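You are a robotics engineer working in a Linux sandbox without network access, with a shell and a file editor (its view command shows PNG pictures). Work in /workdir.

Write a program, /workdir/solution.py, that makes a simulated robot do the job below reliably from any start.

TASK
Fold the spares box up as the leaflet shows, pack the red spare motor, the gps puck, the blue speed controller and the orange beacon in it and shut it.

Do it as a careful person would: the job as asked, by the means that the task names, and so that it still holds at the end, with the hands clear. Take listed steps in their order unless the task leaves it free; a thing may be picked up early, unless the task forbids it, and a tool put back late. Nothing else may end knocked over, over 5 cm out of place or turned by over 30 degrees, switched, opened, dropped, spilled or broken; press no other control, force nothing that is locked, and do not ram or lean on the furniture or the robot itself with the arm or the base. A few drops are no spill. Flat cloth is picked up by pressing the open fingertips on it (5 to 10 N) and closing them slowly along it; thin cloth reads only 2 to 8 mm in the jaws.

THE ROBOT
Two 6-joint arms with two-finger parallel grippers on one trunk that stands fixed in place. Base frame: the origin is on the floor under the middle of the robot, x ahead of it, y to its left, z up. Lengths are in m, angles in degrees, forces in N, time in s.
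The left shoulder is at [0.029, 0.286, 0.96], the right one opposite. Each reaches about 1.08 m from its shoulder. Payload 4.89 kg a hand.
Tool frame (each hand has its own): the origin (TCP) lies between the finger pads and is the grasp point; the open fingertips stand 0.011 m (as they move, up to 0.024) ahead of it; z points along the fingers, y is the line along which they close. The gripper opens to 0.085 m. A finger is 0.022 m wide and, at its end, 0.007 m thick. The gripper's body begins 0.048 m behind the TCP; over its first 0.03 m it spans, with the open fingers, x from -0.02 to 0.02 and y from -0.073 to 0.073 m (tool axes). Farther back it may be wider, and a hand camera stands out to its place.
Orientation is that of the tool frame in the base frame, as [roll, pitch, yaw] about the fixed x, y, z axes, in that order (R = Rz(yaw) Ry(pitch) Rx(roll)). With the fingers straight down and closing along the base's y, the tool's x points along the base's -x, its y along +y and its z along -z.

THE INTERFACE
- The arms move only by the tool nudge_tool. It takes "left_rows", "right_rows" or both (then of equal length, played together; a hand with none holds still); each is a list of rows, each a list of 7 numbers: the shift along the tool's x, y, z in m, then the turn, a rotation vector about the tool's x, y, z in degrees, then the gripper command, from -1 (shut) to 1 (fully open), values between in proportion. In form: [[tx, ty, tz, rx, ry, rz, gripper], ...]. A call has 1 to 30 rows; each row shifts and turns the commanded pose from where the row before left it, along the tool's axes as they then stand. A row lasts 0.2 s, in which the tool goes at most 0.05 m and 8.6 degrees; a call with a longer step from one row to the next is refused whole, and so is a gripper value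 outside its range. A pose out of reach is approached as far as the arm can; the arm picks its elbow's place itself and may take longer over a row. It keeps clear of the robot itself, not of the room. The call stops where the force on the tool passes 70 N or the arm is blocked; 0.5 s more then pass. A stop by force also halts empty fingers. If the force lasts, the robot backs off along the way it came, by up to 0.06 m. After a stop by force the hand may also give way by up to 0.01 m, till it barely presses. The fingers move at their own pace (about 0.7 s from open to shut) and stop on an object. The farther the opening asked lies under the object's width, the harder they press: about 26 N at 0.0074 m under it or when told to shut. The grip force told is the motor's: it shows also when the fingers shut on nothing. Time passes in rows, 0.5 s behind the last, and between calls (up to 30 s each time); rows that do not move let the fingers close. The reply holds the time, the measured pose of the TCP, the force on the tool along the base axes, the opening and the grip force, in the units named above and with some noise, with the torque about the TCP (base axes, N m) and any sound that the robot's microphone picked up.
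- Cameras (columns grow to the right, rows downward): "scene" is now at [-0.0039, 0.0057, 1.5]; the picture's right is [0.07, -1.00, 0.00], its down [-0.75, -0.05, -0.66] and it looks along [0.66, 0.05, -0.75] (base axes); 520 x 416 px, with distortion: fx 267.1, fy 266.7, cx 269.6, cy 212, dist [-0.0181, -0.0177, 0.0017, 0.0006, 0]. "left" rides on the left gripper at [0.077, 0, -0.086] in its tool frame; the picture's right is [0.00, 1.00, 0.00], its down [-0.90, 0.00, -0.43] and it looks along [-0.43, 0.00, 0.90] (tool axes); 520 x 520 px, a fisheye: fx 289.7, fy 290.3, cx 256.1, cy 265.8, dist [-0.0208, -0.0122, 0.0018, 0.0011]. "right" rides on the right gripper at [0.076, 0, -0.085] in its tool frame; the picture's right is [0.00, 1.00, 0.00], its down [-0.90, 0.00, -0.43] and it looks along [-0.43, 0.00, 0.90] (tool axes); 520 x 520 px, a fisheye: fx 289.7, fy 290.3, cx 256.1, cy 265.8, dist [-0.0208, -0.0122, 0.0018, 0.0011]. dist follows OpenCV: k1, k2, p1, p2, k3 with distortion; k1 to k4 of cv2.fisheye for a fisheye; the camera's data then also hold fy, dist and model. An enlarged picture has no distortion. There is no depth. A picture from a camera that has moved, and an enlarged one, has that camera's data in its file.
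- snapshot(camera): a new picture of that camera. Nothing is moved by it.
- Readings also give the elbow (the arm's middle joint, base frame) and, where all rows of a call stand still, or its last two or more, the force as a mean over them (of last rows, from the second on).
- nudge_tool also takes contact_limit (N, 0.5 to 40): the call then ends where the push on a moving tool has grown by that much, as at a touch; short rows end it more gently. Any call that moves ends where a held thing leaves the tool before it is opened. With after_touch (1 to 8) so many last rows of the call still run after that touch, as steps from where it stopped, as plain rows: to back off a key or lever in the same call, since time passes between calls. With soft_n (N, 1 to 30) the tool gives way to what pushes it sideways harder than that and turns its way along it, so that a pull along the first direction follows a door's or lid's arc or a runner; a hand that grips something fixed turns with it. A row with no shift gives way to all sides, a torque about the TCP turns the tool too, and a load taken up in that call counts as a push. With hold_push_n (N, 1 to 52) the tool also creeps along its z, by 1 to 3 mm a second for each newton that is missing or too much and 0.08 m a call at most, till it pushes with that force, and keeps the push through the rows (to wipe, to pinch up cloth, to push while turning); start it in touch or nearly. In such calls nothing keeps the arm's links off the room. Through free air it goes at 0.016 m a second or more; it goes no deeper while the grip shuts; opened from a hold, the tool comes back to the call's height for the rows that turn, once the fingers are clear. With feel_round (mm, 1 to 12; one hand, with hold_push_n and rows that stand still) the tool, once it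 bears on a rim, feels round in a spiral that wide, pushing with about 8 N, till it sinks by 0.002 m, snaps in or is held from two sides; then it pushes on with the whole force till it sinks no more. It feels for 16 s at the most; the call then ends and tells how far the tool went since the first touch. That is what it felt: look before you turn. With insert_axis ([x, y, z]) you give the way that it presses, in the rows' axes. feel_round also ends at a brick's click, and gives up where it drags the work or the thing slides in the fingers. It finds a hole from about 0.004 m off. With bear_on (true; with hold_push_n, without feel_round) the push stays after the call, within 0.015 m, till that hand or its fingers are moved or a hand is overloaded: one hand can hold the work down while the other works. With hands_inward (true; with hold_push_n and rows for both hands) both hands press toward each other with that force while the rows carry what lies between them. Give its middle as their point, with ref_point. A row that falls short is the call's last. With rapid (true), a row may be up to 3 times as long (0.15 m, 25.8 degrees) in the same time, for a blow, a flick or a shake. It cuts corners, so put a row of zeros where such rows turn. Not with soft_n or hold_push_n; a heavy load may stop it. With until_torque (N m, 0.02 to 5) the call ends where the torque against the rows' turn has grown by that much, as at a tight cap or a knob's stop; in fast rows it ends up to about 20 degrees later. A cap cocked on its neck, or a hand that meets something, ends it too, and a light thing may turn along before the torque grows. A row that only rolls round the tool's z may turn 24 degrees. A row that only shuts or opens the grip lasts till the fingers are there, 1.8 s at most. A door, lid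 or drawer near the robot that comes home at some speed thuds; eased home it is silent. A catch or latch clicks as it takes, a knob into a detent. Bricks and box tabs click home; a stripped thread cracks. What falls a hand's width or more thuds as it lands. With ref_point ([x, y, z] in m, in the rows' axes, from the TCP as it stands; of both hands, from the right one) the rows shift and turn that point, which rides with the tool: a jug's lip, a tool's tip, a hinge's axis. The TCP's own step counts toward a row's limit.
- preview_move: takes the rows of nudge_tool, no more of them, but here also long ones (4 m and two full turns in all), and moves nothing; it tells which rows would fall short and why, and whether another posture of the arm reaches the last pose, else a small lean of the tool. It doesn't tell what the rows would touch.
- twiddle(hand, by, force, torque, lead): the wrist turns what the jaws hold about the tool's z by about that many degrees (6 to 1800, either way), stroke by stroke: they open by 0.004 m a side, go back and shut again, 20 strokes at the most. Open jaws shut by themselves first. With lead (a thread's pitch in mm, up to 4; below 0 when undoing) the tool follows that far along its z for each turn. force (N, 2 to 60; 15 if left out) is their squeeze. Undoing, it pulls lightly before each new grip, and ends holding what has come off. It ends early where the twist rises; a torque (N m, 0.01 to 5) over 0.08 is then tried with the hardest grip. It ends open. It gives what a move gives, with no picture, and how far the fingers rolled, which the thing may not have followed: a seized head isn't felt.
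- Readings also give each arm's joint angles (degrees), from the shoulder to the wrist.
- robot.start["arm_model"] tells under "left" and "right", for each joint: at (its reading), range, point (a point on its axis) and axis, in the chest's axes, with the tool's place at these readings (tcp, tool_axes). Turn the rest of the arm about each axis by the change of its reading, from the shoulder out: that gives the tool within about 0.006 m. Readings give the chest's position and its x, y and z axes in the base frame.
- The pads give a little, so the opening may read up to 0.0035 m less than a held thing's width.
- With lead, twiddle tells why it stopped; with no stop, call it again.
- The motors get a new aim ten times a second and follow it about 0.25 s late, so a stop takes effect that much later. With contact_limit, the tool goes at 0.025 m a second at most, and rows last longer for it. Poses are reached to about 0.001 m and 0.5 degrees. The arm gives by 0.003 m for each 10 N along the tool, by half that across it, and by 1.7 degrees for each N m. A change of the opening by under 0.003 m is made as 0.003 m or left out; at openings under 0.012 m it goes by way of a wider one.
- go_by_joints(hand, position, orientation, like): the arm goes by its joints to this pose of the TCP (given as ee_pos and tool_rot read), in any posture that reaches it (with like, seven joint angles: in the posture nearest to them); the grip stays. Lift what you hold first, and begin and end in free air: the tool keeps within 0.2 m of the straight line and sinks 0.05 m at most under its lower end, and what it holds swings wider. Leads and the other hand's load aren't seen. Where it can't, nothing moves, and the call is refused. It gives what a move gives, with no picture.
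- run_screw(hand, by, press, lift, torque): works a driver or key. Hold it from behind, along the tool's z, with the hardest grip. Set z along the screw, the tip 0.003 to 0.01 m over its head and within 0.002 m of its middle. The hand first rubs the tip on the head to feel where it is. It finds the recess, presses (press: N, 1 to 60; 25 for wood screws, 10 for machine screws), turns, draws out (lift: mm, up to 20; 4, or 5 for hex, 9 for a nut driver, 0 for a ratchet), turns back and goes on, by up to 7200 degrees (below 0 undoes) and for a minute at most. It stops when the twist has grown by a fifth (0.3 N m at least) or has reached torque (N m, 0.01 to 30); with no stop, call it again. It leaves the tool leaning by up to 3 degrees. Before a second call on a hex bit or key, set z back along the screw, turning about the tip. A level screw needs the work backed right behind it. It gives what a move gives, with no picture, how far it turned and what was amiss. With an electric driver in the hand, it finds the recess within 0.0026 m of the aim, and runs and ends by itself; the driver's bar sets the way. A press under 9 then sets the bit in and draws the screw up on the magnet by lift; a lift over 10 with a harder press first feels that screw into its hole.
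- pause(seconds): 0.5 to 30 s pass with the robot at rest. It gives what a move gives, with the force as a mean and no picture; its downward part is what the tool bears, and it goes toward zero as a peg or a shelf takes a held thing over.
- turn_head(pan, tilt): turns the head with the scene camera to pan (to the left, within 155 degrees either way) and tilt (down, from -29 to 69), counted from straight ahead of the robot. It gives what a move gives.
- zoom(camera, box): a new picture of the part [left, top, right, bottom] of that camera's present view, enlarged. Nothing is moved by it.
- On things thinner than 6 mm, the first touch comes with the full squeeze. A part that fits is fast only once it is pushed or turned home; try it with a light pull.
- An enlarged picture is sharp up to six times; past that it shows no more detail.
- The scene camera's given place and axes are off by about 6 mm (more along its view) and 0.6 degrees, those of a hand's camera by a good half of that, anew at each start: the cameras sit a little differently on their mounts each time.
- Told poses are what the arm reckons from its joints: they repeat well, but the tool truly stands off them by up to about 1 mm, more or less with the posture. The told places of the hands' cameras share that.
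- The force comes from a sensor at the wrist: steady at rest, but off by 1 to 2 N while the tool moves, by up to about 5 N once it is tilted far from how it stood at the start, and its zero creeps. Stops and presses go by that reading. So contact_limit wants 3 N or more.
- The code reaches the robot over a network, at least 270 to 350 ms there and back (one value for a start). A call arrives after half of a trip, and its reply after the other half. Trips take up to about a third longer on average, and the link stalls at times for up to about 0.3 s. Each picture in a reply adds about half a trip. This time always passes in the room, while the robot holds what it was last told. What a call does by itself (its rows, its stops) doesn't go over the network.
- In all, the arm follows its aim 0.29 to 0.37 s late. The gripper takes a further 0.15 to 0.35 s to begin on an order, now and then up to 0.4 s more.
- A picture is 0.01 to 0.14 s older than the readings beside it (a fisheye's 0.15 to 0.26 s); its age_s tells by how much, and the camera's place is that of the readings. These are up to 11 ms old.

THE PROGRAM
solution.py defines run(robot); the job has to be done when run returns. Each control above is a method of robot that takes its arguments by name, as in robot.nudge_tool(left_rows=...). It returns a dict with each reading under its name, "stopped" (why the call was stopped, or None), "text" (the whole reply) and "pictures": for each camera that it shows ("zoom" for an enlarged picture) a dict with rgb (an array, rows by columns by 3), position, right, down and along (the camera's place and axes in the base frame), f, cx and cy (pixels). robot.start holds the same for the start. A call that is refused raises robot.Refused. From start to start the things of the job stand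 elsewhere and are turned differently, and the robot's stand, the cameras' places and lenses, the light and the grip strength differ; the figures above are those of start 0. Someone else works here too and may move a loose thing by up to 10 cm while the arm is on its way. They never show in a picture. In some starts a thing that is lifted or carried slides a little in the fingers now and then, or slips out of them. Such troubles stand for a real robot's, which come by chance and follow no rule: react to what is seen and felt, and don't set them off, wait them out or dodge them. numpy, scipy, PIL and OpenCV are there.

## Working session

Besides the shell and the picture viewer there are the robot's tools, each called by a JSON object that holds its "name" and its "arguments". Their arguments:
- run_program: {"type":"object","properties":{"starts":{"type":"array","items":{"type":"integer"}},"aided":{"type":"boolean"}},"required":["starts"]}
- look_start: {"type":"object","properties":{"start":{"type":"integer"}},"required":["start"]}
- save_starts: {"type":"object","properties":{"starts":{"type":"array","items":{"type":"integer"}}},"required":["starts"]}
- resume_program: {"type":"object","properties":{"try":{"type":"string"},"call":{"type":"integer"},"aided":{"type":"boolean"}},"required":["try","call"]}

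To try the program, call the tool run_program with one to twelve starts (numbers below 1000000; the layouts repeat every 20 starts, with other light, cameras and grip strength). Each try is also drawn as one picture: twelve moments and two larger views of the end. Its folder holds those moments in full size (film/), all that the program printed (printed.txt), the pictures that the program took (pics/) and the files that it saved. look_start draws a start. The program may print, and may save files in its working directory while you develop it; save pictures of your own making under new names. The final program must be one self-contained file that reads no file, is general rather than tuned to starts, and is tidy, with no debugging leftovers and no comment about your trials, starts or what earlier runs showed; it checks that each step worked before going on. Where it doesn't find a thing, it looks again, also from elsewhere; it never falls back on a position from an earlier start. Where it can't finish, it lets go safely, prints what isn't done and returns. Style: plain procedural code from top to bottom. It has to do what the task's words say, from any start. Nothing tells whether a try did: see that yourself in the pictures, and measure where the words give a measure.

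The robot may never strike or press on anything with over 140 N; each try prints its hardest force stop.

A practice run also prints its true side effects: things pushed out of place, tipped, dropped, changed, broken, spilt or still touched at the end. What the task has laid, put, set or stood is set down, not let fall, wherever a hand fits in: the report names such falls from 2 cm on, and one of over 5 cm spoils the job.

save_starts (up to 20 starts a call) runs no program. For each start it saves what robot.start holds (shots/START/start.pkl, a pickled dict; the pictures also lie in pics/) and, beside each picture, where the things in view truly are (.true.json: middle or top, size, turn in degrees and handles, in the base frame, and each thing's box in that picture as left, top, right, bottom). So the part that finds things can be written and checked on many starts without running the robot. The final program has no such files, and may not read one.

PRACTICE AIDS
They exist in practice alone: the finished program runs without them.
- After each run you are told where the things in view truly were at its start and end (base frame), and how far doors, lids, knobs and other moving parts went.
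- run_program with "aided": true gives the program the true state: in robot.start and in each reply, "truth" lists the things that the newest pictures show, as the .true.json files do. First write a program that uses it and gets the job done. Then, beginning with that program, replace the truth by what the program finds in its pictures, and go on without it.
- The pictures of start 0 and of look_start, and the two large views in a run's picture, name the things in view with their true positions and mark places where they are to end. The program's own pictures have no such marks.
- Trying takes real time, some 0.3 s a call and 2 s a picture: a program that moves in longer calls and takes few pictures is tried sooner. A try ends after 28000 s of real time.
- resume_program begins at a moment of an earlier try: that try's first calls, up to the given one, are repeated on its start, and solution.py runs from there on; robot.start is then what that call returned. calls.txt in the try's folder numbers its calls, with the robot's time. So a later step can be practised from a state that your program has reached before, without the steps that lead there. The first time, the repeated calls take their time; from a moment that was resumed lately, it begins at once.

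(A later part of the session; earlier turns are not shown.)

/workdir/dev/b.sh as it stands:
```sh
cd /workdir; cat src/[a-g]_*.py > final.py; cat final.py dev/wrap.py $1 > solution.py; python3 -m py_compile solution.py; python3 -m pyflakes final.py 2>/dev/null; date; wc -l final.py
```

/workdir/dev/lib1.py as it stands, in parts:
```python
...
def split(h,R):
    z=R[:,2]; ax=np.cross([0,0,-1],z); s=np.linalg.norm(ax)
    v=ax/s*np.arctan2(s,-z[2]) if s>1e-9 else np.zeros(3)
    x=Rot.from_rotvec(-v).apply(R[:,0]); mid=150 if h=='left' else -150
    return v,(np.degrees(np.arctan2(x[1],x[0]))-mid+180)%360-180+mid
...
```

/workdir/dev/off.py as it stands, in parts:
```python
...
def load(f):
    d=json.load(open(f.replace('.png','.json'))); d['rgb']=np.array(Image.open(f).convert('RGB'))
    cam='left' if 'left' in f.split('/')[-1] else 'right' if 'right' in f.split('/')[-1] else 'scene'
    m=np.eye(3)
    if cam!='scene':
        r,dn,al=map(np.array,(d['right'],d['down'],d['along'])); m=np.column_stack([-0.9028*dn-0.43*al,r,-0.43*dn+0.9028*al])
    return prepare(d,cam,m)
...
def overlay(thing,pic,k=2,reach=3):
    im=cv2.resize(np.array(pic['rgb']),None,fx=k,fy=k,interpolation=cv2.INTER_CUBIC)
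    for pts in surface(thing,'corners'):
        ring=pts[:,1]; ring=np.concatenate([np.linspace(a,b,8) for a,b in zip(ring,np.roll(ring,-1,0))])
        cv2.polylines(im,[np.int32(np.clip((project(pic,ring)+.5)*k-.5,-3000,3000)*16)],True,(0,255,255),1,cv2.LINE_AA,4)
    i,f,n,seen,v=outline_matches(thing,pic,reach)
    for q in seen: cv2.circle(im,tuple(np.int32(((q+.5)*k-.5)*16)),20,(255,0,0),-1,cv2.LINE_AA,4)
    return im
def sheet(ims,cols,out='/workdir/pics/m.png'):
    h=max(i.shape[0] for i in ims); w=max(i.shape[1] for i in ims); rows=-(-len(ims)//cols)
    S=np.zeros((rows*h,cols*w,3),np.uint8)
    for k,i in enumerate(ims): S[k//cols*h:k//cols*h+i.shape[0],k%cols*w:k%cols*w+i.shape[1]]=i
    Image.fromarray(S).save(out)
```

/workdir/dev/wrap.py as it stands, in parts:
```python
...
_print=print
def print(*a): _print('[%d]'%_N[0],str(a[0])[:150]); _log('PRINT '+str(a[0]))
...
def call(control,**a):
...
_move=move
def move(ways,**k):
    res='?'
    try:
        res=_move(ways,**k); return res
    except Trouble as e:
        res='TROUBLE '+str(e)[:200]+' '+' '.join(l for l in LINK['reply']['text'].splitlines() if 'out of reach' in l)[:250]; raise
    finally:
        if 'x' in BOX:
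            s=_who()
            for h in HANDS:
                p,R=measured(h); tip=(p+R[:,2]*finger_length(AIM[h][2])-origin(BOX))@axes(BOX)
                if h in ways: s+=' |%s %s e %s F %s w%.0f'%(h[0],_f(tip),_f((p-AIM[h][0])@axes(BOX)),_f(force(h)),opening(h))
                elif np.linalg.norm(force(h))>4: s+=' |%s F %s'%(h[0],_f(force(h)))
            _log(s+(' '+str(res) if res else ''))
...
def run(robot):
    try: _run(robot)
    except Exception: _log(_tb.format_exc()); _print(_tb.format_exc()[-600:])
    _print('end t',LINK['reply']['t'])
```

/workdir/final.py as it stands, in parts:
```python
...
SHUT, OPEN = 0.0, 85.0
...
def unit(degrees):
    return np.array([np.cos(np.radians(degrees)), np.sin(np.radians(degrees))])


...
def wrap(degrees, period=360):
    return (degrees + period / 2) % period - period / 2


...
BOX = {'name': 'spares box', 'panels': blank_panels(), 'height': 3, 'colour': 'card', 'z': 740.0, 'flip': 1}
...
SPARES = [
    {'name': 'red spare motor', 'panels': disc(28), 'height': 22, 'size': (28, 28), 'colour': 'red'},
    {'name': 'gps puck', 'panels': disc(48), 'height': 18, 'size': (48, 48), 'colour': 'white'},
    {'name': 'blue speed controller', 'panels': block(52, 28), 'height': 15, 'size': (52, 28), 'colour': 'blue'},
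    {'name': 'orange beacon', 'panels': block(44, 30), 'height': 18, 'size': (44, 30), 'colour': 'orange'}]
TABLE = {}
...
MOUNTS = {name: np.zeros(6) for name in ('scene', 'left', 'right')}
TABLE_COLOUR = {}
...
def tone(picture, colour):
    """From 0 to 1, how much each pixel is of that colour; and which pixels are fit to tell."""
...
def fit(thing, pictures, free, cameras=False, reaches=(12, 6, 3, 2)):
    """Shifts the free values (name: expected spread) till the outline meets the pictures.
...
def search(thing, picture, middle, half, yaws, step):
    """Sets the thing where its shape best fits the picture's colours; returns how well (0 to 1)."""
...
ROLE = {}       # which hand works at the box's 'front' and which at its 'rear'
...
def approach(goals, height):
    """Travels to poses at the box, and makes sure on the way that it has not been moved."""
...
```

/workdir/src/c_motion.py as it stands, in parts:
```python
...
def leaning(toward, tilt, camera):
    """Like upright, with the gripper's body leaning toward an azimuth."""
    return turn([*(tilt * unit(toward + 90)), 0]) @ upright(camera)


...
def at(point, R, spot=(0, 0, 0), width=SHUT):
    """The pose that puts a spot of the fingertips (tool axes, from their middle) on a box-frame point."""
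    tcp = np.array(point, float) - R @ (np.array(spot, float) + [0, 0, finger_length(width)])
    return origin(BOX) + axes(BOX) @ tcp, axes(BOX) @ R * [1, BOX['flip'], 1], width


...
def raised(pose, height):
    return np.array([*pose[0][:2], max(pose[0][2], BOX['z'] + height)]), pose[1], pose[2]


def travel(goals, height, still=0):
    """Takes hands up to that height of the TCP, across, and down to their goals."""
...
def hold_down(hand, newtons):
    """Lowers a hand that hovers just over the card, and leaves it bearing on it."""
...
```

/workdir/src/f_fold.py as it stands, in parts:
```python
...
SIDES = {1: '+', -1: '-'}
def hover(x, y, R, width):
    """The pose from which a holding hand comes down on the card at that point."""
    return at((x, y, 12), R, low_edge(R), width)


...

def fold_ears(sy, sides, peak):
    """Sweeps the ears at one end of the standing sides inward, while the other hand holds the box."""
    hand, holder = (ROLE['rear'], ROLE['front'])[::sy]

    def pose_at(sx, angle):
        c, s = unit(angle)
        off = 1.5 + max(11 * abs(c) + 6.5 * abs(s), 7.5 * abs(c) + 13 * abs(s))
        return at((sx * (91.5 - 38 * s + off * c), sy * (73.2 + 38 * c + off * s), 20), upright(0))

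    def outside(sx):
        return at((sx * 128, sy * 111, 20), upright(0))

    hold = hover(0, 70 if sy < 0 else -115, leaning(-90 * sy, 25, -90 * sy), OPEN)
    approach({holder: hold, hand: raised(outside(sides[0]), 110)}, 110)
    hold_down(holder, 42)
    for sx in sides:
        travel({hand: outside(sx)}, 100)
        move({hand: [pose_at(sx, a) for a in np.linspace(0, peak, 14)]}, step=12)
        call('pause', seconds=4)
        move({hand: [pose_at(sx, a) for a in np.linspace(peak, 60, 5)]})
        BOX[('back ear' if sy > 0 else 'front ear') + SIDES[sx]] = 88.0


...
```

```bash
cd /workdir && for s in 2 19 0; do echo == $s; grep -E "fold_ears|SURVEY|CALIB|PRINT|TROUBLE" runs/039_start$s/log.txt | cut -c1-220 | head -24; done
```

```text
== 2
[15 24] CALIB at 530,70,-176.2 z740.0 ERR -0.8,0.4 max 1.5
[45 75] CALIB at 522,64,179.8 z740.0 ERR -0.5,0.4 max 1.6
[62 118] SURVEY ['side+'] q0.89 at 521,64,179.8 z740.0 side+ 87/87 frontE+ 0/-14 backE+ 0/-14 ERR -0.9,0.6 max 1.4
[80 162] SURVEY ['side-'] q0.77 at 523,63,179.8 z740.0 side+ 87/87 frontE+ 0/-14 backE+ 0/-14 side- 87/86 frontE- 0/-12 backE- 0/-12 ERR -0.6,0.4 max 1.4
[83 170] approach:640<fold_ears:967 |l 127.8,-111.3,86.8 e -0.3,-0.3,0.6 F -0.1,0.1,0.4 w0 |r -0.1,60.2,16.6 e -0.2,0.1,-0.0 F 0.4,-0.4,0.0 w85
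[84 172] hold_down:528<fold_ears:968 |r 0.2,60.6,7.9 e 0.1,0.5,0.0 F 0.3,-0.3,0.8 w85 True
[85 174] hold_down:532<fold_ears:968 |r -0.7,60.0,7.1 e -0.8,2.9,12.3 F 4.8,9.0,28.5 w86
[86 176] hold_down:533<fold_ears:968 |r -0.9,59.7,6.9 e -1.0,2.6,12.1 F 7.0,7.1,40.2 w86
[87 178] travel:511<fold_ears:970 |l 129.2,-111.9,21.3 e 1.2,-0.9,1.3 F -0.1,0.1,1.3 w0 |r F 7.8,5.5,43.5
[88 182] fold_ears:971<insist:1159 |l 63.6,-44.3,20.8 e 1.0,0.5,0.8 F -1.1,-1.2,0.5 w0 |r F -0.6,15.7,43.1
[90 188] fold_ears:973<insist:1159 |l 67.6,-106.8,20.6 e 0.7,-0.3,0.6 F -0.5,0.2,0.4 w0 |r F -0.4,10.7,42.4
[91 191] travel:511<fold_ears:970 |l -132.9,-112.5,29.7 e -4.6,-1.5,9.7 F -7.4,-6.5,19.6 w0 |r F -0.9,9.1,42.0
[92 195] fold_ears:971<insist:1159 |l -62.1,-44.5,20.2 e 0.4,0.4,0.2 F -0.1,0.3,1.3 w0 |r F 3.9,9.4,38.1
[94 202] fold_ears:973<insist:1159 |l -66.8,-106.2,20.2 e -0.0,0.3,0.2 F 0.1,0.6,0.3 w0 |r F 3.9,8.6,41.0
           lambda n: fold_ears(sy, [sx for sx, a in SIDES.items() if BOX[end + a] < 70], 155 + 5 * n),
== 19
[15 22] CALIB at 555,49,158.5 z740.2 ERR 0.3,0.7 max 1.1
[50 78] CALIB at 570,51,179.9 z740.2 ERR 0.5,1.0 max 1.3
[68 123] SURVEY ['side+'] q0.88 at 570,51,179.9 z740.2 side+ 87/86 frontE+ 0/-12 backE+ 0/-12 ERR 0.4,0.9 max 1.2
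[85 166] SURVEY ['side-'] q0.77 at 571,51,179.9 z740.2 side+ 87/86 frontE+ 0/-12 backE+ 0/-12 side- 87/86 frontE- 0/-12 backE- 0/-12 ERR 0.4,1.1 max 1.5
[88 174] approach:640<fold_ears:967 |l 128.1,-111.4,86.4 e 0.1,-0.5,0.2 F -0.6,-0.4,0.1 w0 |r -0.1,59.9,15.7 e -0.1,-0.2,-0.9 F -1.9,0.3,0.0 w85
[89 176] hold_down:528<fold_ears:968 |r -0.0,60.2,7.4 e -0.0,0.1,0.0 F -2.2,-0.1,1.3 w85 True
[90 178] hold_down:532<fold_ears:968 |r -0.1,59.8,6.5 e -0.1,2.7,12.2 F 1.5,8.8,28.9 w85
[91 180] hold_down:533<fold_ears:968 |r -0.3,59.5,6.3 e -0.3,2.4,12.0 F 3.9,7.0,39.8 w85
[92 182] travel:511<fold_ears:970 |l 129.0,-110.7,20.5 e 1.0,0.2,0.5 F -0.4,-0.5,-0.4 w0 |r F 4.3,6.0,41.5
[93 186] fold_ears:971<insist:1159 |l 63.4,-44.6,20.7 e 0.8,0.1,0.7 F -1.4,-0.7,0.4 w0 |r F -5.4,14.8,40.4
[95 193] fold_ears:973<insist:1159 |l 67.3,-106.5,20.6 e 0.5,-0.1,0.6 F -0.3,-0.0,-0.1 w0 |r F -4.9,10.2,40.4
[96 195] travel:511<fold_ears:970 |l -136.8,-112.7,38.2 e -8.2,-1.8,18.2 F -15.2,-6.1,32.3 w0 |r F -5.6,8.2,41.5
[97 200] fold_ears:971<insist:1159 |l -61.8,-44.7,20.6 e 0.8,-0.0,0.6 F 0.2,-0.4,0.0 w0 |r F -4.1,8.8,42.7
[99 208] fold_ears:973<insist:1159 |l -66.6,-106.2,20.3 e 0.2,0.2,0.3 F -0.4,-0.2,0.1 w0 |r F -4.3,7.7,43.0
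           lambda n: fold_ears(sy, [sx for sx, a in SIDES.items() if BOX[end + a] < 70], 155 + 5 * n),
== 0
[15 23] CALIB at 697,-54,4.1 z739.7 ERR 0.2,1.3 max 1.8
[64 114] CALIB at 567,-64,-0.2 z739.7 ERR 1.0,1.7 max 2.5
[83 160] SURVEY ['side+'] q0.83 at 567,-64,-0.1 z739.7 side+ 85/85 frontE+ 0/-10 backE+ 0/-9 ERR 0.8,1.6 max 2.7
[100 205] SURVEY ['side-'] q0.75 at 569,-63,-0.1 z739.7 side+ 85/85 frontE+ 0/-10 backE+ 0/-9 side- 87/86 frontE- 0/-13 backE- 0/-12 ERR 1.3,1.5 max 2.5
[103 212] approach:640<fold_ears:967 |l 1.5,60.8,16.2 e 1.5,0.8,-0.4 F -0.0,-0.3,-0.4 w85 |r 127.7,-111.0,87.5 e -0.3,-0.0,1.3 F -0.5,1.0,-0.1 w0
[104 215] hold_down:528<fold_ears:968 |l 1.1,60.9,8.0 e 1.1,0.9,0.0 F 0.8,0.8,0.7 w85 True
[105 216] hold_down:532<fold_ears:968 |l 0.1,60.4,6.9 e 0.0,3.2,12.0 F 4.4,6.9,27.5 w86
[106 218] hold_down:533<fold_ears:968 |l -0.4,60.1,6.6 e -0.5,2.9,11.7 F 6.8,7.7,39.2 w86
[107 221] travel:511<fold_ears:970 |l F 6.4,6.4,41.3 |r 127.9,-111.3,21.4 e -0.1,-0.3,1.4 F -0.1,0.4,-0.6 w0
[108 225] fold_ears:971<insist:1159 |r 50.3,-86.9,25.6 e 0.0,0.0,0.0 F 0.6,-0.7,-0.5 w0 TROUBLE stopped in row 15 (right hand): the force on the tool passed its limit at 72 N (the readings are from after the stop) 
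[108 225] PRINT While trying to turn the front ears in: stopped in row 15 (right hand): the force on the tool passed its limit at 72 N (the readings are from after the stop).
[112 231] SURVEY ['front ear+', 'front ear-'] q0.83 at 593,-27,5.1 z739.7 front 0/-2 side+ 85/85 frontE+ 17/24 backE+ 0/-10 side- 87/? frontE- -11/-13 backE- 0/-12 tilt 0/1 ERR 1.0,1.4 max 2.2
[112 231] PRINT It did not work to turn the front ears in.
[115 239] approach:640<fold_ears:967 |l -0.1,60.1,16.8 e -0.1,0.1,0.2 F 0.7,0.2,-1.3 w85 |r 127.9,-110.8,86.2 e -0.1,0.2,0.0 F 0.1,0.7,0.0 w0
[116 241] hold_down:528<fold_ears:968 |l -0.4,60.3,8.0 e -0.4,0.3,0.0 F -0.0,0.2,-0.6 w85 True
[117 243] hold_down:532<fold_ears:968 |l -1.0,59.4,7.2 e -1.1,2.4,12.3 F 5.7,9.2,26.2 w86
[118 245] hold_down:533<fold_ears:968 |l -1.4,59.1,7.0 e -1.4,2.0,12.1 F 6.3,7.9,38.8 w86
[119 248] travel:511<fold_ears:970 |l F 5.7,6.9,40.8 |r 128.7,-110.0,20.1 e 0.6,0.9,0.1 F 0.0,0.0,0.1 w0
[120 252] fold_ears:971<insist:1159 |l F 5.2,5.9,40.1 |r 65.3,-42.2,20.0 e -0.0,0.1,-0.0 F -0.6,-0.2,0.5 w0
[122 259] fold_ears:973<insist:1159 |l F 4.0,5.6,40.2 |r 66.7,-105.6,19.5 e -0.2,0.9,-0.5 F -0.9,0.9,-0.5 w0
[123 262] travel:511<fold_ears:970 |l F 4.3,4.2,42.2 |r -128.1,-110.1,19.2 e -0.2,0.9,-0.8 F -0.4,0.1,-0.8 w0
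[124 266] fold_ears:971<insist:1159 |l F 6.4,12.7,41.2 |r -64.7,-41.3,19.2 e 0.6,1.0,-0.8 F 0.2,-0.4,-0.5 w0
[126 273] fold_ears:973<insist:1159 |l F 5.1,8.5,40.8 |r -66.6,-105.6,19.1 e 0.2,0.8,-0.9 F -0.3,0.5,-0.3 w0
           lambda n: fold_ears(sy, [sx for sx, a in SIDES.items() if BOX[end + a] < 70], 155 + 5 * n),
```

```bash
cd /workdir && for s in 2 19 0 6; do echo == $s; grep -E "locate|GOAL|CALIB" runs/039_start$s/log.txt | cut -c1-80 | head -22 | awk '{printf "%s %s; ", $1,$5} END {print ""}'; done; sed -n '/^\[2[5-9] /,/^\[37 /p' runs/039_start6/log.txt | cut -c1-170
```

```text
== 2
[6 527,70,-175.9; [15 530,70,-176.2; [18 65; [30 530,70,-176.2; [32 530,70,-176.2; [38 522,64,179.8; [45 522,64,179.8; [47 522,64,179.8; [64 522,64,179.7; [82 523,64,179.7; 
== 19
[6 546,47,159.0; [15 555,49,158.5; [18 52; [19 555,49,158.5; [21 555,49,158.5; [27 546,51,171.6; [29 546,51,171.6; [35 557,51,177.6; [37 557,51,177.6; [43 570,52,179.9; [50 570,51,179.9; [52 570,51,179.9; [70 571,52,179.8; [87 572,51,179.8; 
== 0
[6 695,-62,3.5; [15 697,-54,4.1; [18 -63; [41 697,-54,4.1; [43 697,-54,4.1; [49 613,-61,1.4; [51 613,-61,1.4; [57 568,-63,-0.0; [64 567,-64,-0.2; [66 567,-64,-0.2; [85 567,-64,-0.1; [102 569,-63,0.0; [114 594,-27,5.4; 
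== 6
[6 472,-31,148.3; [15 461,-40,148.5; [18 30; [49 461,-40,148.5; [51 461,-40,148.5; [57 463,-9,156.3; [59 463,-9,156.3; [65 466,16,164.6; [67 466,16,164.6; [73 474,26,171.3; [75 474,27,171.3; [81 489,29,175.6; [83 489,29,175.6; [89 498,29,178.7; [91 498,29,178.7; [97 505,30,-180.0; [104 505,30,-179.8; [106 505,30,-179.8; [124 505,31,-179.9; [141 507,30,-179.9; [153 523,1,175.7; 
[25 46] set_down:804<put_aside:845 |r -273.0,138.0,2.9 e 0.3,0.2,0.0 F -0.1,-0.2,0.4 w28 True
[26 48] set_down:807<put_aside:845 |r -273.0,138.0,4.5 e 0.3,0.2,0.0 F -0.0,-0.0,0.2 w40
[27 50] set_down:808<put_aside:845 |r -273.3,137.7,64.3 e -0.0,-0.1,-0.2 F -0.1,-0.6,-0.2 w40
[28 52] travel:511<stand_aside:849 |l 240.4,-368.6,240.6 e 0.3,0.1,0.6 F -0.2,-0.3,0.1 w0 |r -178.1,312.2,240.3 e -0.2,-1.3,0.3 F -0.4,-0.1,0.5 w0
[29 52] SPARE red scene True at 623,-298 err -3.9,1.3,0.0 true [0.627, -0.299, 0.751] tilt 0
[29 52] SPARE white scene True at 730,-275 err -2.5,0.5,-0.0 true [0.732, -0.276, 0.749] tilt 0
[29 52] SPARE blue scene True at 604,255 err -1.1,-1.5,-0.0 true [0.605, 0.256, 0.748] tilt 0
[29 52] SPARE orange scene True at 662,152 err -1.4,-2.9,-3.7 true [0.663, 0.155, 0.749] tilt 0
[30 57] travel:511<pick_up:774 |l -70.6,-269.3,74.4 e -0.7,-1.4,-0.6 F -0.2,-0.0,-0.4 w50 |r -177.8,313.7,240.5 e 0.3,0.3,0.5 F -0.1,-0.1,-0.3 w0
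[31 57] SPARE orange left True at 663,153 err 0.5,-1.7,0.2 true [0.663, 0.155, 0.749] tilt 0
[32 59] pick_up:779<put_aside:843 |l -70.7,-269.5,29.5 e 0.1,0.5,-0.5 F 0.2,-0.3,0.3 w50
[33 61] pick_up:782<put_aside:843 |l -71.1,-269.8,5.6 e -0.3,0.2,-0.1 F 0.2,-0.3,0.2 w50
[34 64] pick_up:784<put_aside:843 |l -71.1,-269.7,2.5 e -0.2,0.3,0.0 F 0.2,-0.3,0.2 w0
[35 67] pick_up:786<put_aside:843 |l -71.1,-269.7,5.6 e -0.2,0.3,-0.1 F 0.2,-0.3,0.1 w50
[35 67] PRINT Making room: the grip missed the orange beacon.
[36 70] travel:511<stand_aside:849 |l 240.2,-369.0,239.7 e 0.2,-0.2,-0.3 F 0.0,0.5,-0.2 w0 |r -178.2,313.7,240.1 e -0.2,0.3,0.1 F 0.1,0.3,0.1 w0
[37 70] SPARE red scene True at 621,-296 err -6.2,2.8,0.0 true [0.627, -0.299, 0.751] tilt 0
```

```bash
cd /workdir && cat > dev/ed.py <<'EOF'
def sub(f,a,b):
    f='/workdir/src/'+f if '/' not in f else f
    s=open(f).read(); assert s.count(a)==1,(f,s.count(a),a); open(f,'w').write(s.replace(a,b))
def func(f,name,new):
    """replace a whole top-level function"""
    import re
    f='/workdir/src/'+f; s=open(f).read(); i=s.index('def %s('%name) if s.startswith('def %s('%name) else s.index('\ndef %s('%name)+1
    m=re.search(r'\n\n\n|\n*\Z',s[i:]); j=i+m.start()
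    open(f,'w').write(s[:i]+new.strip('\n')+s[j:] if new.strip() else s[:i]+s[j+3:])
EOF
python3 - <<'EOF'
import sys; sys.path.insert(0,'dev')
from ed import *
sub('dev/wrap.py',"def move(ways,**k):","def move(ways,*a,**k):")
sub('dev/wrap.py',"_move(ways,**k)","_move(ways,*a,**k)")
sub('dev/wrap.py',"_print(_tb.format_exc()[-600:])","_print(_tb.format_exc()[-200:])")
func('f_fold.py','fold_ears','''
def fold_ears(sy, sides, peak):
    """Sweeps the ears at one end of the standing sides inward, while the other hand holds the box."""
    hand, holder = (ROLE['rear'], ROLE['front'])[::sy]

    def pose_at(sx, angle):
        """The finger pushes low and then rises, or the side would tip in and the ear dig into the floor."""
        c, s = unit(angle)
        off = 1.5 + max(11 * abs(c) + 6.5 * abs(s), 7.5 * abs(c) + 13 * abs(s))
        height, tilt = np.interp(angle, (35, 120), (9, 24)), np.interp(angle, (70, 120), (9, 0))
        return at((sx * (91.5 - 38 * s + off * c), sy * (73.2 + 38 * c + off * s), height), leaning(90 - 90 * sx, tilt, 0))

    hold = hover(0, -115 * sy, leaning(-90 * sy, 15, -90 * sy), OPEN)
    approach({holder: hold, hand: raised(pose_at(sides[0], -40), 110)}, 110)
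    hold_down(holder, 35)
    for sx in sides:
        travel({hand: pose_at(sx, -40)}, 100)
        move({hand: [pose_at(sx, a) for a in np.linspace(-25, peak, 19)]}, step=12)
        call('pause', seconds=4)
        move({hand: [pose_at(sx, a) for a in np.linspace(peak, 120, 3)] + [raised(pose_at(sx, 70), 52)]}, step=20)
        BOX[('back ear' if sy > 0 else 'front ear') + SIDES[sx]] = 88.0
''')
EOF
sh dev/b.sh; python3 dev/mock.py | tail -1
python3 - <<'EOF'
import numpy as np
for a in (-40,-25,0):
    c,s=np.cos(np.radians(a)),np.sin(np.radians(a)); off=1.5 + max(11 * abs(c) + 6.5 * abs(s), 7.5 * abs(c) + 13 * abs(s)); print(a,91.5-38*s+off*c,73.2+38*c+off*s)
EOF
```

```text
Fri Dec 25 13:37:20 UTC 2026
1231 final.py
feel 15; aside 22; slide 12; side 36; side 36; ears 41; ears 41; front 50; tabs 10; back 30; wing 37; wing 37; flap 34; lower 20; pack 24; True pack 24; True pack 26; True pack 26; True shut 52; 576.1999999999996 200
-40 127.87742689359729 92.28119150503063
-25 120.4439319201142 101.63158380910853
0 104.0 111.2
```

{"name": "run_program", "arguments": {"starts": [0,2,19], "aided": true}}

```text
start 0: the program ran to its end; ended at 327 s after 146 calls; force stops 0; side effects: none; picture: runs/040_start0/film.png
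truly, at the start (base frame, m): spares box middle [0.698, -0.055, 0.741], turned 5.0 degrees; red spare motor middle [0.729, -0.283, 0.751], turned 52.0 degrees; spares box inside top [0.698, -0.053, 0.743], turned 5.0 degrees; gps puck middle [0.532, -0.303, 0.749], turned 104.0 degrees; blue speed controller middle [0.825, 0.25, 0.748], turned 11.0 degrees; orange beacon middle [0.528, 0.295, 0.749], turned 56.0 degrees; spares box left lid wing middle [0.577, 0.136, 0.741], turned to 0.0 degrees (shut 90.0, open 0.0); spares box left back ear middle [0.575, 0.036, 0.741], turned to 0.0 degrees (shut 90.0, open 0.0); spares box lid middle [0.683, 0.142, 0.741], turned to 0.0 degrees (shut 90.0, open 0.0); spares box lid flap middle [0.675, 0.233, 0.741], turned to 0.0 degrees (shut 90.0, open 0.0); spares box inner wall middle [0.711, -0.211, 0.741], turned to 0.0 degrees (shut 90.0, open 0.0); spares box back wall middle [0.69, 0.046, 0.741], turned to -0.0 degrees (shut 90.0, open 0.0); spares box wall top middle [0.709, -0.184, 0.741], turned to -0.0 degrees (shut 90.0, open 0.0); spares box front wall middle [0.706, -0.156, 0.741], turned to -0.0 degrees (shut 90.0, open 0.0); spares box left side middle [0.583, -0.064, 0.741], turned to 0.0 degrees (shut 90.0, open 0.0); spares box left front ear middle [0.591, -0.166, 0.741], turned to -0.0 degrees (shut 90.0, open 0.0)
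truly, at the end (base frame, m): spares box middle [0.573, -0.066, 0.742], turned 1.0 degrees; red spare motor middle [0.729, -0.283, 0.751], turned 52.0 degrees; spares box inside top [0.573, -0.064, 0.743], turned 1.0 degrees; gps puck middle [0.532, -0.303, 0.749], turned 104.0 degrees; blue speed controller middle [0.722, 0.315, 0.748], turned 11.0 degrees; orange beacon middle [0.513, 0.297, 0.749], turned 57.0 degrees; spares box lid flap middle [0.568, 0.223, 0.742], turned to 0.1 degrees (shut 90.0, open 0.0); spares box inner wall middle [0.575, -0.223, 0.742], turned to -0.0 degrees (shut 90.0, open 0.0); spares box wall top middle [0.575, -0.195, 0.742], turned to 0.3 degrees (shut 90.0, open 0.0); spares box left front ear middle [0.505, -0.136, 0.771], turned to 97.7 degrees (shut 90.0, open 0.0); spares box front wall middle [0.574, -0.167, 0.741], turned to 0.0 degrees (shut 90.0, open 0.0); spares box left lid wing middle [0.464, 0.133, 0.742], turned to 0.1 degrees (shut 90.0, open 0.0); spares box lid middle [0.57, 0.131, 0.742], turned to 0.0 degrees (shut 90.0, open 0.0); spares box right front ear middle [0.64, -0.14, 0.77], turned to 87.1 degrees (shut 90.0, open 0.0); orange push-on propeller middle [0.607, 0.675, 0.761], turned 0.0 degrees; spares box left side middle [0.476, -0.067, 0.766], turned to 78.1 degrees (shut 90.0, open 0.0)
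truly, parts that move: spares box left lid wing turns from 90 (shut) to 0 (open) degrees: 0 at the start, 0 to 0.1 on the way, 0.1 at the end; spares box left back ear turns from 90 (shut) to 0 (open) degrees: 0 at the start, -27.6 to 0.1 on the way, -12.1 at the end; spares box lid turns from 90 (shut) to 0 (open) degrees: 0 at the start, -0.1 to 1 on the way, 0 at the end; spares box lid flap turns from 90 (shut) to 0 (open) degrees: 0 at the start, 0 to 0.1 on the way, 0.1 at the end; spares box inner wall turns from 90 (shut) to 0 (open) degrees: 0 at the start, 0 to 0 on the way, -0 at the end; spares box back wall turns from 90 (shut) to 0 (open) degrees: -0 at the start, -0.1 to 0.2 on the way, -0 at the end; spares box wall top turns from 90 (shut) to 0 (open) degrees: -0 at the start, -0 to 0.3 on the way, 0.3 at the end; spares box front wall turns from 90 (shut) to 0 (open) degrees: -0 at the start, -0 to -0 on the way, 0 at the end
[117] It did not work to turn the front ears in.
[131] It did not work to turn the front ears in.
[145] It did not work to turn the front ears in.
[145] Stopped: could not turn the front ears in. Not done: fold the tray, fold the lid, pack the spares, shut the box.
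end t 326.4

start 2: the program ran to its end; ended at 674 s after 313 calls; force stops 0; side effects: none; picture: runs/040_start2/film.png
truly, at the start (base frame, m): spares box middle [0.529, 0.071, 0.741], turned -176.0 degrees; red spare motor middle [0.662, -0.229, 0.751], turned 39.0 degrees; spares box inside top [0.529, 0.069, 0.743], turned -176.0 degrees; gps puck middle [0.754, -0.094, 0.749], turned -155.0 degrees; blue speed controller middle [0.755, 0.121, 0.748], turned 7.0 degrees; orange beacon middle [0.639, 0.31, 0.749], turned -103.0 degrees; spares box lid flap middle [0.548, -0.217, 0.741], turned to 0.0 degrees (shut 90.0, open 0.0); spares box left lid wing middle [0.647, -0.122, 0.741], turned to 0.0 degrees (shut 90.0, open 0.0); spares box lid middle [0.542, -0.126, 0.741], turned to 0.0 degrees (shut 90.0, open 0.0); spares box left front ear middle [0.638, 0.18, 0.741], turned to -0.0 degrees (shut 90.0, open 0.0); spares box left back ear middle [0.651, -0.022, 0.741], turned to 0.0 degrees (shut 90.0, open 0.0); gps mast middle [0.827, 0.667, 0.79], turned 90.0 degrees; spares box inner wall middle [0.519, 0.227, 0.741], turned to 0.0 degrees (shut 90.0, open 0.0); spares box right lid wing middle [0.436, -0.136, 0.741], turned to 0.0 degrees (shut 90.0, open 0.0); spares box wall top middle [0.521, 0.2, 0.741], turned to -0.0 degrees (shut 90.0, open 0.0); spares box back wall middle [0.536, -0.03, 0.741], turned to -0.0 degrees (shut 90.0, open 0.0)
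truly, at the end (base frame, m): spares box middle [0.524, 0.077, 0.741], turned 180.0 degrees; spares box inside top [0.524, 0.076, 0.743], turned 180.0 degrees; spares box wall top middle [0.524, 0.151, 0.791], turned to 87.8 degrees (shut 90.0, open 0.0); spares box front wall middle [0.524, 0.154, 0.766], turned to 89.4 degrees (shut 90.0, open 0.0); spares box inner wall middle [0.524, 0.147, 0.767], turned to 91.4 degrees (shut 90.0, open 0.0); spares box lid flap middle [0.524, 0.142, 0.768], turned to 86.3 degrees (shut 90.0, open 0.0); spares box lid middle [0.524, 0.07, 0.789], turned to 93.4 degrees (shut 90.0, open 0.0); spares box right side middle [0.433, 0.077, 0.766], turned to 89.7 degrees (shut 90.0, open 0.0); spares box right lid wing middle [0.441, 0.073, 0.771], turned to 100.9 degrees (shut 90.0, open 0.0); orange push-on propeller middle [0.557, 0.725, 0.761], turned 0.0 degrees; spares box left side middle [0.616, 0.077, 0.766], turned to 89.7 degrees (shut 90.0, open 0.0); green push-on propeller middle [0.607, 0.725, 0.761], turned 0.0 degrees
truly, parts that move: spares box lid flap turns from 90 (shut) to 0 (open) degrees: 0 at the start, 0 to 97.5 on the way, 86.3 at the end; spares box left lid wing turns from 90 (shut) to 0 (open) degrees: 0 at the start, 0 to 169.8 on the way, 100.4 at the end; spares box lid turns from 90 (shut) to 0 (open) degrees: 0 at the start, -0.1 to 93.4 on the way, 93.4 at the end; spares box left front ear turns from 90 (shut) to 0 (open) degrees: -0 at the start, -27.9 to 150.3 on the way, 89.6 at the end; spares box left back ear turns from 90 (shut) to 0 (open) degrees: 0 at the start, -27.9 to 150.6 on the way, 89.4 at the end; spares box inner wall turns from 90 (shut) to 0 (open) degrees: 0 at the start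, 0 to 108.4 on the way, 91.4 at the end; spares box right lid wing turns from 90 (shut) to 0 (open) degrees: 0 at the start, 0 to 170.6 on the way, 100.9 at the end; spares box wall top turns from 90 (shut) to 0 (open) degrees: -0 at the start, -0 to 97.4 on the way, 87.8 at the end
end t 673.6

start 19: the program ran to its end; ended at 725 s after 331 calls; force stops 0; side effects: none; picture: runs/040_start19/film.png
truly, at the start (base frame, m): spares box middle [0.555, 0.049, 0.741], turned 159.0 degrees; red spare motor middle [0.76, -0.301, 0.751], turned 37.0 degrees; spares box inside top [0.554, 0.048, 0.743], turned 159.0 degrees; gps puck middle [0.498, -0.318, 0.749], turned 129.0 degrees; blue speed controller middle [0.767, 0.253, 0.748], turned -25.0 degrees; orange beacon middle [0.664, 0.276, 0.749], turned 19.0 degrees; spares box inner wall middle [0.612, 0.195, 0.741], turned to -0.0 degrees (shut 90.0, open 0.0); spares box wall top middle [0.602, 0.17, 0.741], turned to -0.0 degrees (shut 90.0, open 0.0); spares box left lid wing middle [0.58, -0.176, 0.741], turned to 0.0 degrees (shut 90.0, open 0.0); spares box front wall middle [0.592, 0.144, 0.741], turned to -0.0 degrees (shut 90.0, open 0.0); spares box right front ear middle [0.484, 0.187, 0.741], turned to -0.0 degrees (shut 90.0, open 0.0); spares box lid middle [0.483, -0.134, 0.741], turned to -0.0 degrees (shut 90.0, open 0.0); spares box left back ear middle [0.626, -0.087, 0.741], turned to 0.0 degrees (shut 90.0, open 0.0); spares box lid flap middle [0.45, -0.22, 0.741], turned to 0.0 degrees (shut 90.0, open 0.0); spares box left front ear middle [0.7, 0.102, 0.741], turned to -0.0 degrees (shut 90.0, open 0.0); spares box back wall middle [0.518, -0.045, 0.741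], turned to -0.0 degrees (shut 90.0, open 0.0)
truly, at the end (base frame, m): spares box middle [0.573, 0.06, 0.741], turned 180.0 degrees; spares box wall top middle [0.573, 0.134, 0.791], turned to 88.4 degrees (shut 90.0, open 0.0); spares box front wall middle [0.573, 0.137, 0.766], turned to 89.4 degrees (shut 90.0, open 0.0); spares box inner wall middle [0.573, 0.13, 0.767], turned to 90.7 degrees (shut 90.0, open 0.0); spares box lid flap middle [0.573, 0.125, 0.77], turned to 86.9 degrees (shut 90.0, open 0.0); orange push-on propeller middle [0.607, 0.675, 0.761], turned 0.0 degrees; spares box right side middle [0.482, 0.06, 0.766], turned to 90.8 degrees (shut 90.0, open 0.0); spares box right lid wing middle [0.489, 0.056, 0.772], turned to 100.1 degrees (shut 90.0, open 0.0); green push-on propeller middle [0.657, 0.675, 0.761], turned 0.0 degrees; spares box lid middle [0.573, 0.053, 0.79], turned to 92.7 degrees (shut 90.0, open 0.0)
truly, parts that move: spares box inner wall turns from 90 (shut) to 0 (open) degrees: -0 at the start, -0 to 107.3 on the way, 90.7 at the end; spares box wall top turns from 90 (shut) to 0 (open) degrees: -0 at the start, -0 to 98.9 on the way, 88.4 at the end; spares box left lid wing turns from 90 (shut) to 0 (open) degrees: 0 at the start, 0 to 169 on the way, 99.9 at the end; spares box front wall turns from 90 (shut) to 0 (open) degrees: -0 at the start, -0.2 to 90.8 on the way, 89.4 at the end; spares box right front ear turns from 90 (shut) to 0 (open) degrees: -0 at the start, -26.4 to 151.5 on the way, 89.6 at the end; spares box lid turns from 90 (shut) to 0 (open) degrees: -0 at the start, -0.1 to 92.7 on the way, 92.7 at the end; spares box left back ear turns from 90 (shut) to 0 (open) degrees: 0 at the start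, -27.9 to 147 on the way, 89.4 at the end; spares box lid flap turns from 90 (shut) to 0 (open) degrees: 0 at the start, 0 to 100.8 on the way, 86.9 at the end
[254] While trying to pack the red spare motor: the grip missed the red spare motor.
[258] It did not work to pack the red spare motor.
end t 725.0
```

View /workdir/runs/040_start19/film.png

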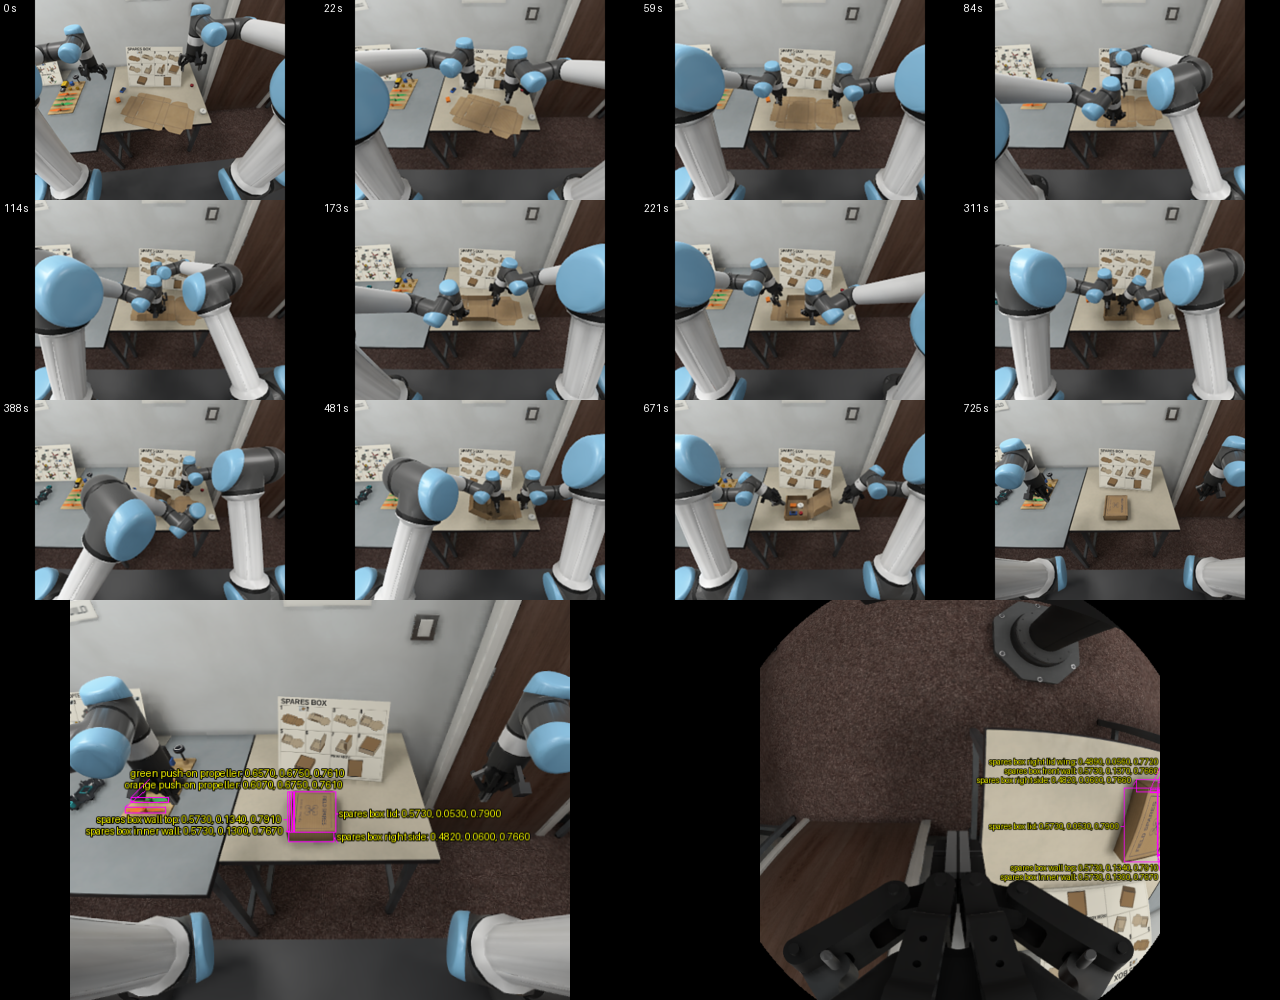

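```bash
cd /workdir && cat > dev/s.py <<'EOF'
#!/usr/bin/env python3
"""short digest of a run's log: surveyed angles (estimate/truth), prints, troubles, large forces"""
import sys,re
for d in sys.argv[1:]:
    d=d if '/' in d else '/workdir/runs/'+d
    out=[]
    for l in open(d+'/log.txt'):
        n=l.split()[0][1:]
        if 'SURVEY' in l:
            names=eval(re.search(r'SURVEY (\[.*?\])',l).group(1)); s=''
            for x in names:
                x={'floor':'tilt'}.get(x,x.replace(' ear','E')); m=re.search(' '+re.escape(x)+r' (\S+)',l[l.index(' q'):]); s+=' %s %s'%(x,m.group(1) if m else '0')
            m=re.search(r'max (\S+)',l); out.append('%s:%s %s%s'%(n,s,re.search(r' (q\S+)',l).group(1),' e'+m.group(1) if m else ''))
        elif 'PRINT' in l: out.append(n+': '+l[l.index('PRINT')+6:].strip()[:110])
        elif 'heard' in l: out.append(n+': '+l[l.index('heard'):].split(' in ')[0])
        elif 'Error' in l: out.append(l.strip())
        elif 'CALIB' in l: out.append(n+': CAL '+l[l.index('at'):].strip())
    print('==',d.split('/')[-1],' | '.join(out))
EOF
python3 dev/s.py 040_start0 040_start2 040_start19
```

```text
== 040_start0 15: CAL at 697,-54,4.1 z739.6 ERR 0.2,1.3 max 1.8 | 64: CAL at 569,-64,0.4 z739.6 ERR 1.2,1.8 max 3.0 | 82: side+ 86/86 q0.82 e3.0 | 99: side- 87/86 q0.75 e3.0 | 117: frontE+ 53/90 frontE- 87/87 q0.64 e2.8 | 117: It did not work to turn the front ears in. | 131: frontE+ 53/95 frontE- 87/87 q0.65 e3.0 | 131: It did not work to turn the front ears in. | 145: frontE+ 53/98 frontE- 87/87 q0.64 e2.9 | 145: It did not work to turn the front ears in. | 145: Stopped: could not turn the front ears in. Not done: fold the tray, fold the lid, pack the spares, shut the bo
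== 040_start2 15: CAL at 530,71,-176.2 z739.8 ERR -0.8,0.3 max 1.5 | 45: CAL at 521,64,179.5 z739.8 ERR -0.5,0.1 max 1.1 | 62: side+ 87/86 q0.90 e0.9 | 79: side- 87/87 q0.78 e1.0 | 97: frontE+ 80/89 frontE- 87/87 q0.71 e0.9 | 115: backE+ 84/88 backE- 88/87 q0.82 e0.8 | 144: front 89/90 q0.97 e1.1 | 148: heard: click, click | 153: front 90/89 q0.93 e0.9 | 170: tilt 39/39 q0.98 e0.5 | 188: wing- 102/101 q0.97 e0.7 | 206: wing+ 103/102 q0.96 e1.1 | 224: flap 56/? q0.92 e0.9 | 236: tilt 0/0 back 42/? q0.92 e0.9 | 312: back 87/? lid 92/93 q0.96 e0.8
== 040_start19 15: CAL at 554,49,158.5 z740.1 ERR 0.5,0.7 max 1.1 | 50: CAL at 567,52,179.7 z740.1 ERR 0.3,0.5 max 0.6 | 68: side+ 86/86 q0.89 e1.1 | 85: side- 87/86 q0.78 e1.3 | 103: frontE+ 88/88 frontE- 87/87 q0.71 e0.8 | 121: backE+ 84/88 backE- 86/85 q0.83 e0.9 | 151: front 89/90 q0.90 e1.6 | 155: heard: click, click | 160: front 89/89 q0.89 e1.4 | 176: tilt 39/39 q0.96 e1.7 | 195: wing- 102/101 q0.95 e1.1 | 214: wing+ 103/101 q0.95 e1.0 | 232: flap 57/? q0.93 e1.2 | 244: tilt 0/0 back 42/? q0.92 e1.2 | 254: While trying to pack the red spare motor: the grip missed the red spare motor. | 258: It did not work to pack the red spare motor. | 330: back 88/? lid 91/93 q0.99 e1.2
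```

```bash
cd /workdir && cat dev/off.py; grep -n "snapshot\|zoom" runs/040_start0/calls.txt | tail -12; ls runs/040_start0/pics | tail -24 | tr '\n' ' '; ls pics | tr '\n' ' '
```

```text
import json,glob,time,sys,os
from PIL import Image
for _f in ('a_head','b_vision'): exec(open('/workdir/src/%s.py'%_f).read())
np.set_printoptions(precision=2,suppress=True,linewidth=200)
def load(f):
    d=json.load(open(f.replace('.png','.json'))); d['rgb']=np.array(Image.open(f).convert('RGB'))
    cam='left' if 'left' in f.split('/')[-1] else 'right' if 'right' in f.split('/')[-1] else 'scene'
    m=np.eye(3)
    if cam!='scene':
        r,dn,al=map(np.array,(d['right'],d['down'],d['along'])); m=np.column_stack([-0.9028*dn-0.43*al,r,-0.43*dn+0.9028*al])
    return prepare(d,cam,m)
def true_pose(T):
    T={t['name']:t for t in T}
    M={'spares box':(0,0),'spares box front wall':(0,-76.6),'spares box back wall':(0,76.6),'spares box left side':(-91.5,0),'spares box right side':(91.5,0),'spares box lid':(0,125.6),'spares box lid flap':(0,268.7),'spares box left lid wing':(-87,197.4),'spares box right lid wing':(87,197.4)}
    a=np.array([complex(*M[n]) for n in M if n in T]); b=1000*np.array([complex(*T[n].get('pivot',T[n]['centre'])[:2]) for n in M if n in T])
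    q=((b-b.mean())*np.conj(a-a.mean())).sum(); q/=abs(q); c=b.mean()-q*a.mean()
    return np.array([c.real,c.imag,np.degrees(np.angle(q))])
def overlay(thing,pic,k=2,reach=3):
    im=cv2.resize(np.array(pic['rgb']),None,fx=k,fy=k,interpolation=cv2.INTER_CUBIC)
    for pts in surface(thing,'corners'):
        ring=pts[:,1]; ring=np.concatenate([np.linspace(a,b,8) for a,b in zip(ring,np.roll(ring,-1,0))])
        cv2.polylines(im,[np.int32(np.clip((project(pic,ring)+.5)*k-.5,-3000,3000)*16)],True,(0,255,255),1,cv2.LINE_AA,4)
    i,f,n,seen,v=outline_matches(thing,pic,reach)
    for q in seen: cv2.circle(im,tuple(np.int32(((q+.5)*k-.5)*16)),20,(255,0,0),-1,cv2.LINE_AA,4)
    return im
def sheet(ims,cols,out='/workdir/pics/m.png'):
    h=max(i.shape[0] for i in ims); w=max(i.shape[1] for i in ims); rows=-(-len(ims)//cols)
    S=np.zeros((rows*h,cols*w,3),np.uint8)
    for k,i in enumerate(ims): S[k//cols*h:k//cols*h+i.shape[0],k%cols*w:k%cols*w+i.shape[1]]=i
    Image.fromarray(S).save(out)
101:101 209.8 s zoom
115:115 252.4 s zoom
116:116 253.0 s snapshot
117:117 253.5 s snapshot
119:119 258.2 s zoom
129:129 286.7 s zoom
130:130 287.2 s snapshot
131:131 287.7 s snapshot
133:133 292.4 s zoom
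143:143 320.8 s zoom
144:144 321.4 s snapshot
145:145 321.9 s snapshot
127_zoom.json 127_zoom.png 144_zoom.json 144_zoom.png 145_left.json 145_left.png 146_right.json 146_right.png 148_zoom.json 148_zoom.png 160_zoom.json 160_zoom.png 161_left.json 161_left.png 162_right.json 162_right.png 164_zoom.json 164_zoom.png 176_zoom.json 176_zoom.png 177_left.json 177_left.png 178_right.json 178_right.png all.png leaf.png m.png top.png 
```

```bash
cd /workdir && cat >> dev/off.py <<'EOF'
import pickle,re
def state(run,n):
    """restore the state saved at picture call n of a run; returns truth and that survey's pictures"""
    d='/workdir/runs/'+run; S=pickle.load(open(d+'/st_%03d.pkl'%n,'rb'))
    BOX.update(S['BOX']); TABLE.update(S['TABLE']); TABLE_COLOUR.clear(); TABLE_COLOUR.update(S['TC'])
    for k in MOUNTS: MOUNTS[k][:]=S['MOUNTS'][k]
    for s,t in zip(SPARES,S['SPARES']): s.update(t)
    calls=[int(l.split()[0]) for l in open(d+'/calls.txt') if re.search(r' s (zoom|snapshot)',l)]
    files=[f for f in sorted(glob.glob(d+'/pics/*.png')) if '/000_' not in f]
    S['files']=dict(zip(calls,files)); S['ok']=len(calls)==len(files)
    return S
EOF
cat > dev/t5.py <<'EOF'
exec(open('/workdir/dev/off.py').read())
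S=state('040_start0',117); print(S['ok'],[S['files'][k][-14:] for k in (115,116,117)])
P=[load(S['files'][k]) for k in (115,116,117)]
print({k:round(v) for k,v in BOX.items() if k in BOX['panels']}, {k:v.get('now') for k,v in S['truth'].items() if v.get('now')})
fit(BOX,P,{'x':10,'y':10,'yaw':3})
sheet([overlay(BOX,p,1) for p in P]+[np.uint8(255*np.dstack([tone(p,'card')[0]*tone(p,'card')[1]]*2+[1-tone(p,'card')[1]])) for p in P],3)
EOF
python3 dev/t5.py
```

```text
True ['s/144_zoom.png', 's/145_left.png', '/146_right.png']
{'floor': 0, 'front': 0, 'top': 0, 'inner': 0, 'back': 0, 'lid': 0, 'flap': 0, 'side+': 86, 'wing+': 0, 'front ear+': 88, 'back ear+': 0, 'side-': 87, 'wing-': 0, 'front ear-': 88, 'back ear-': 0} {'left front ear': 89.7, 'right front ear': 87.1, 'left side': 79.2, 'right side': 80.9, 'lid flap': 0.1, 'right back ear': -12.6, 'left back ear': -12.1}
```

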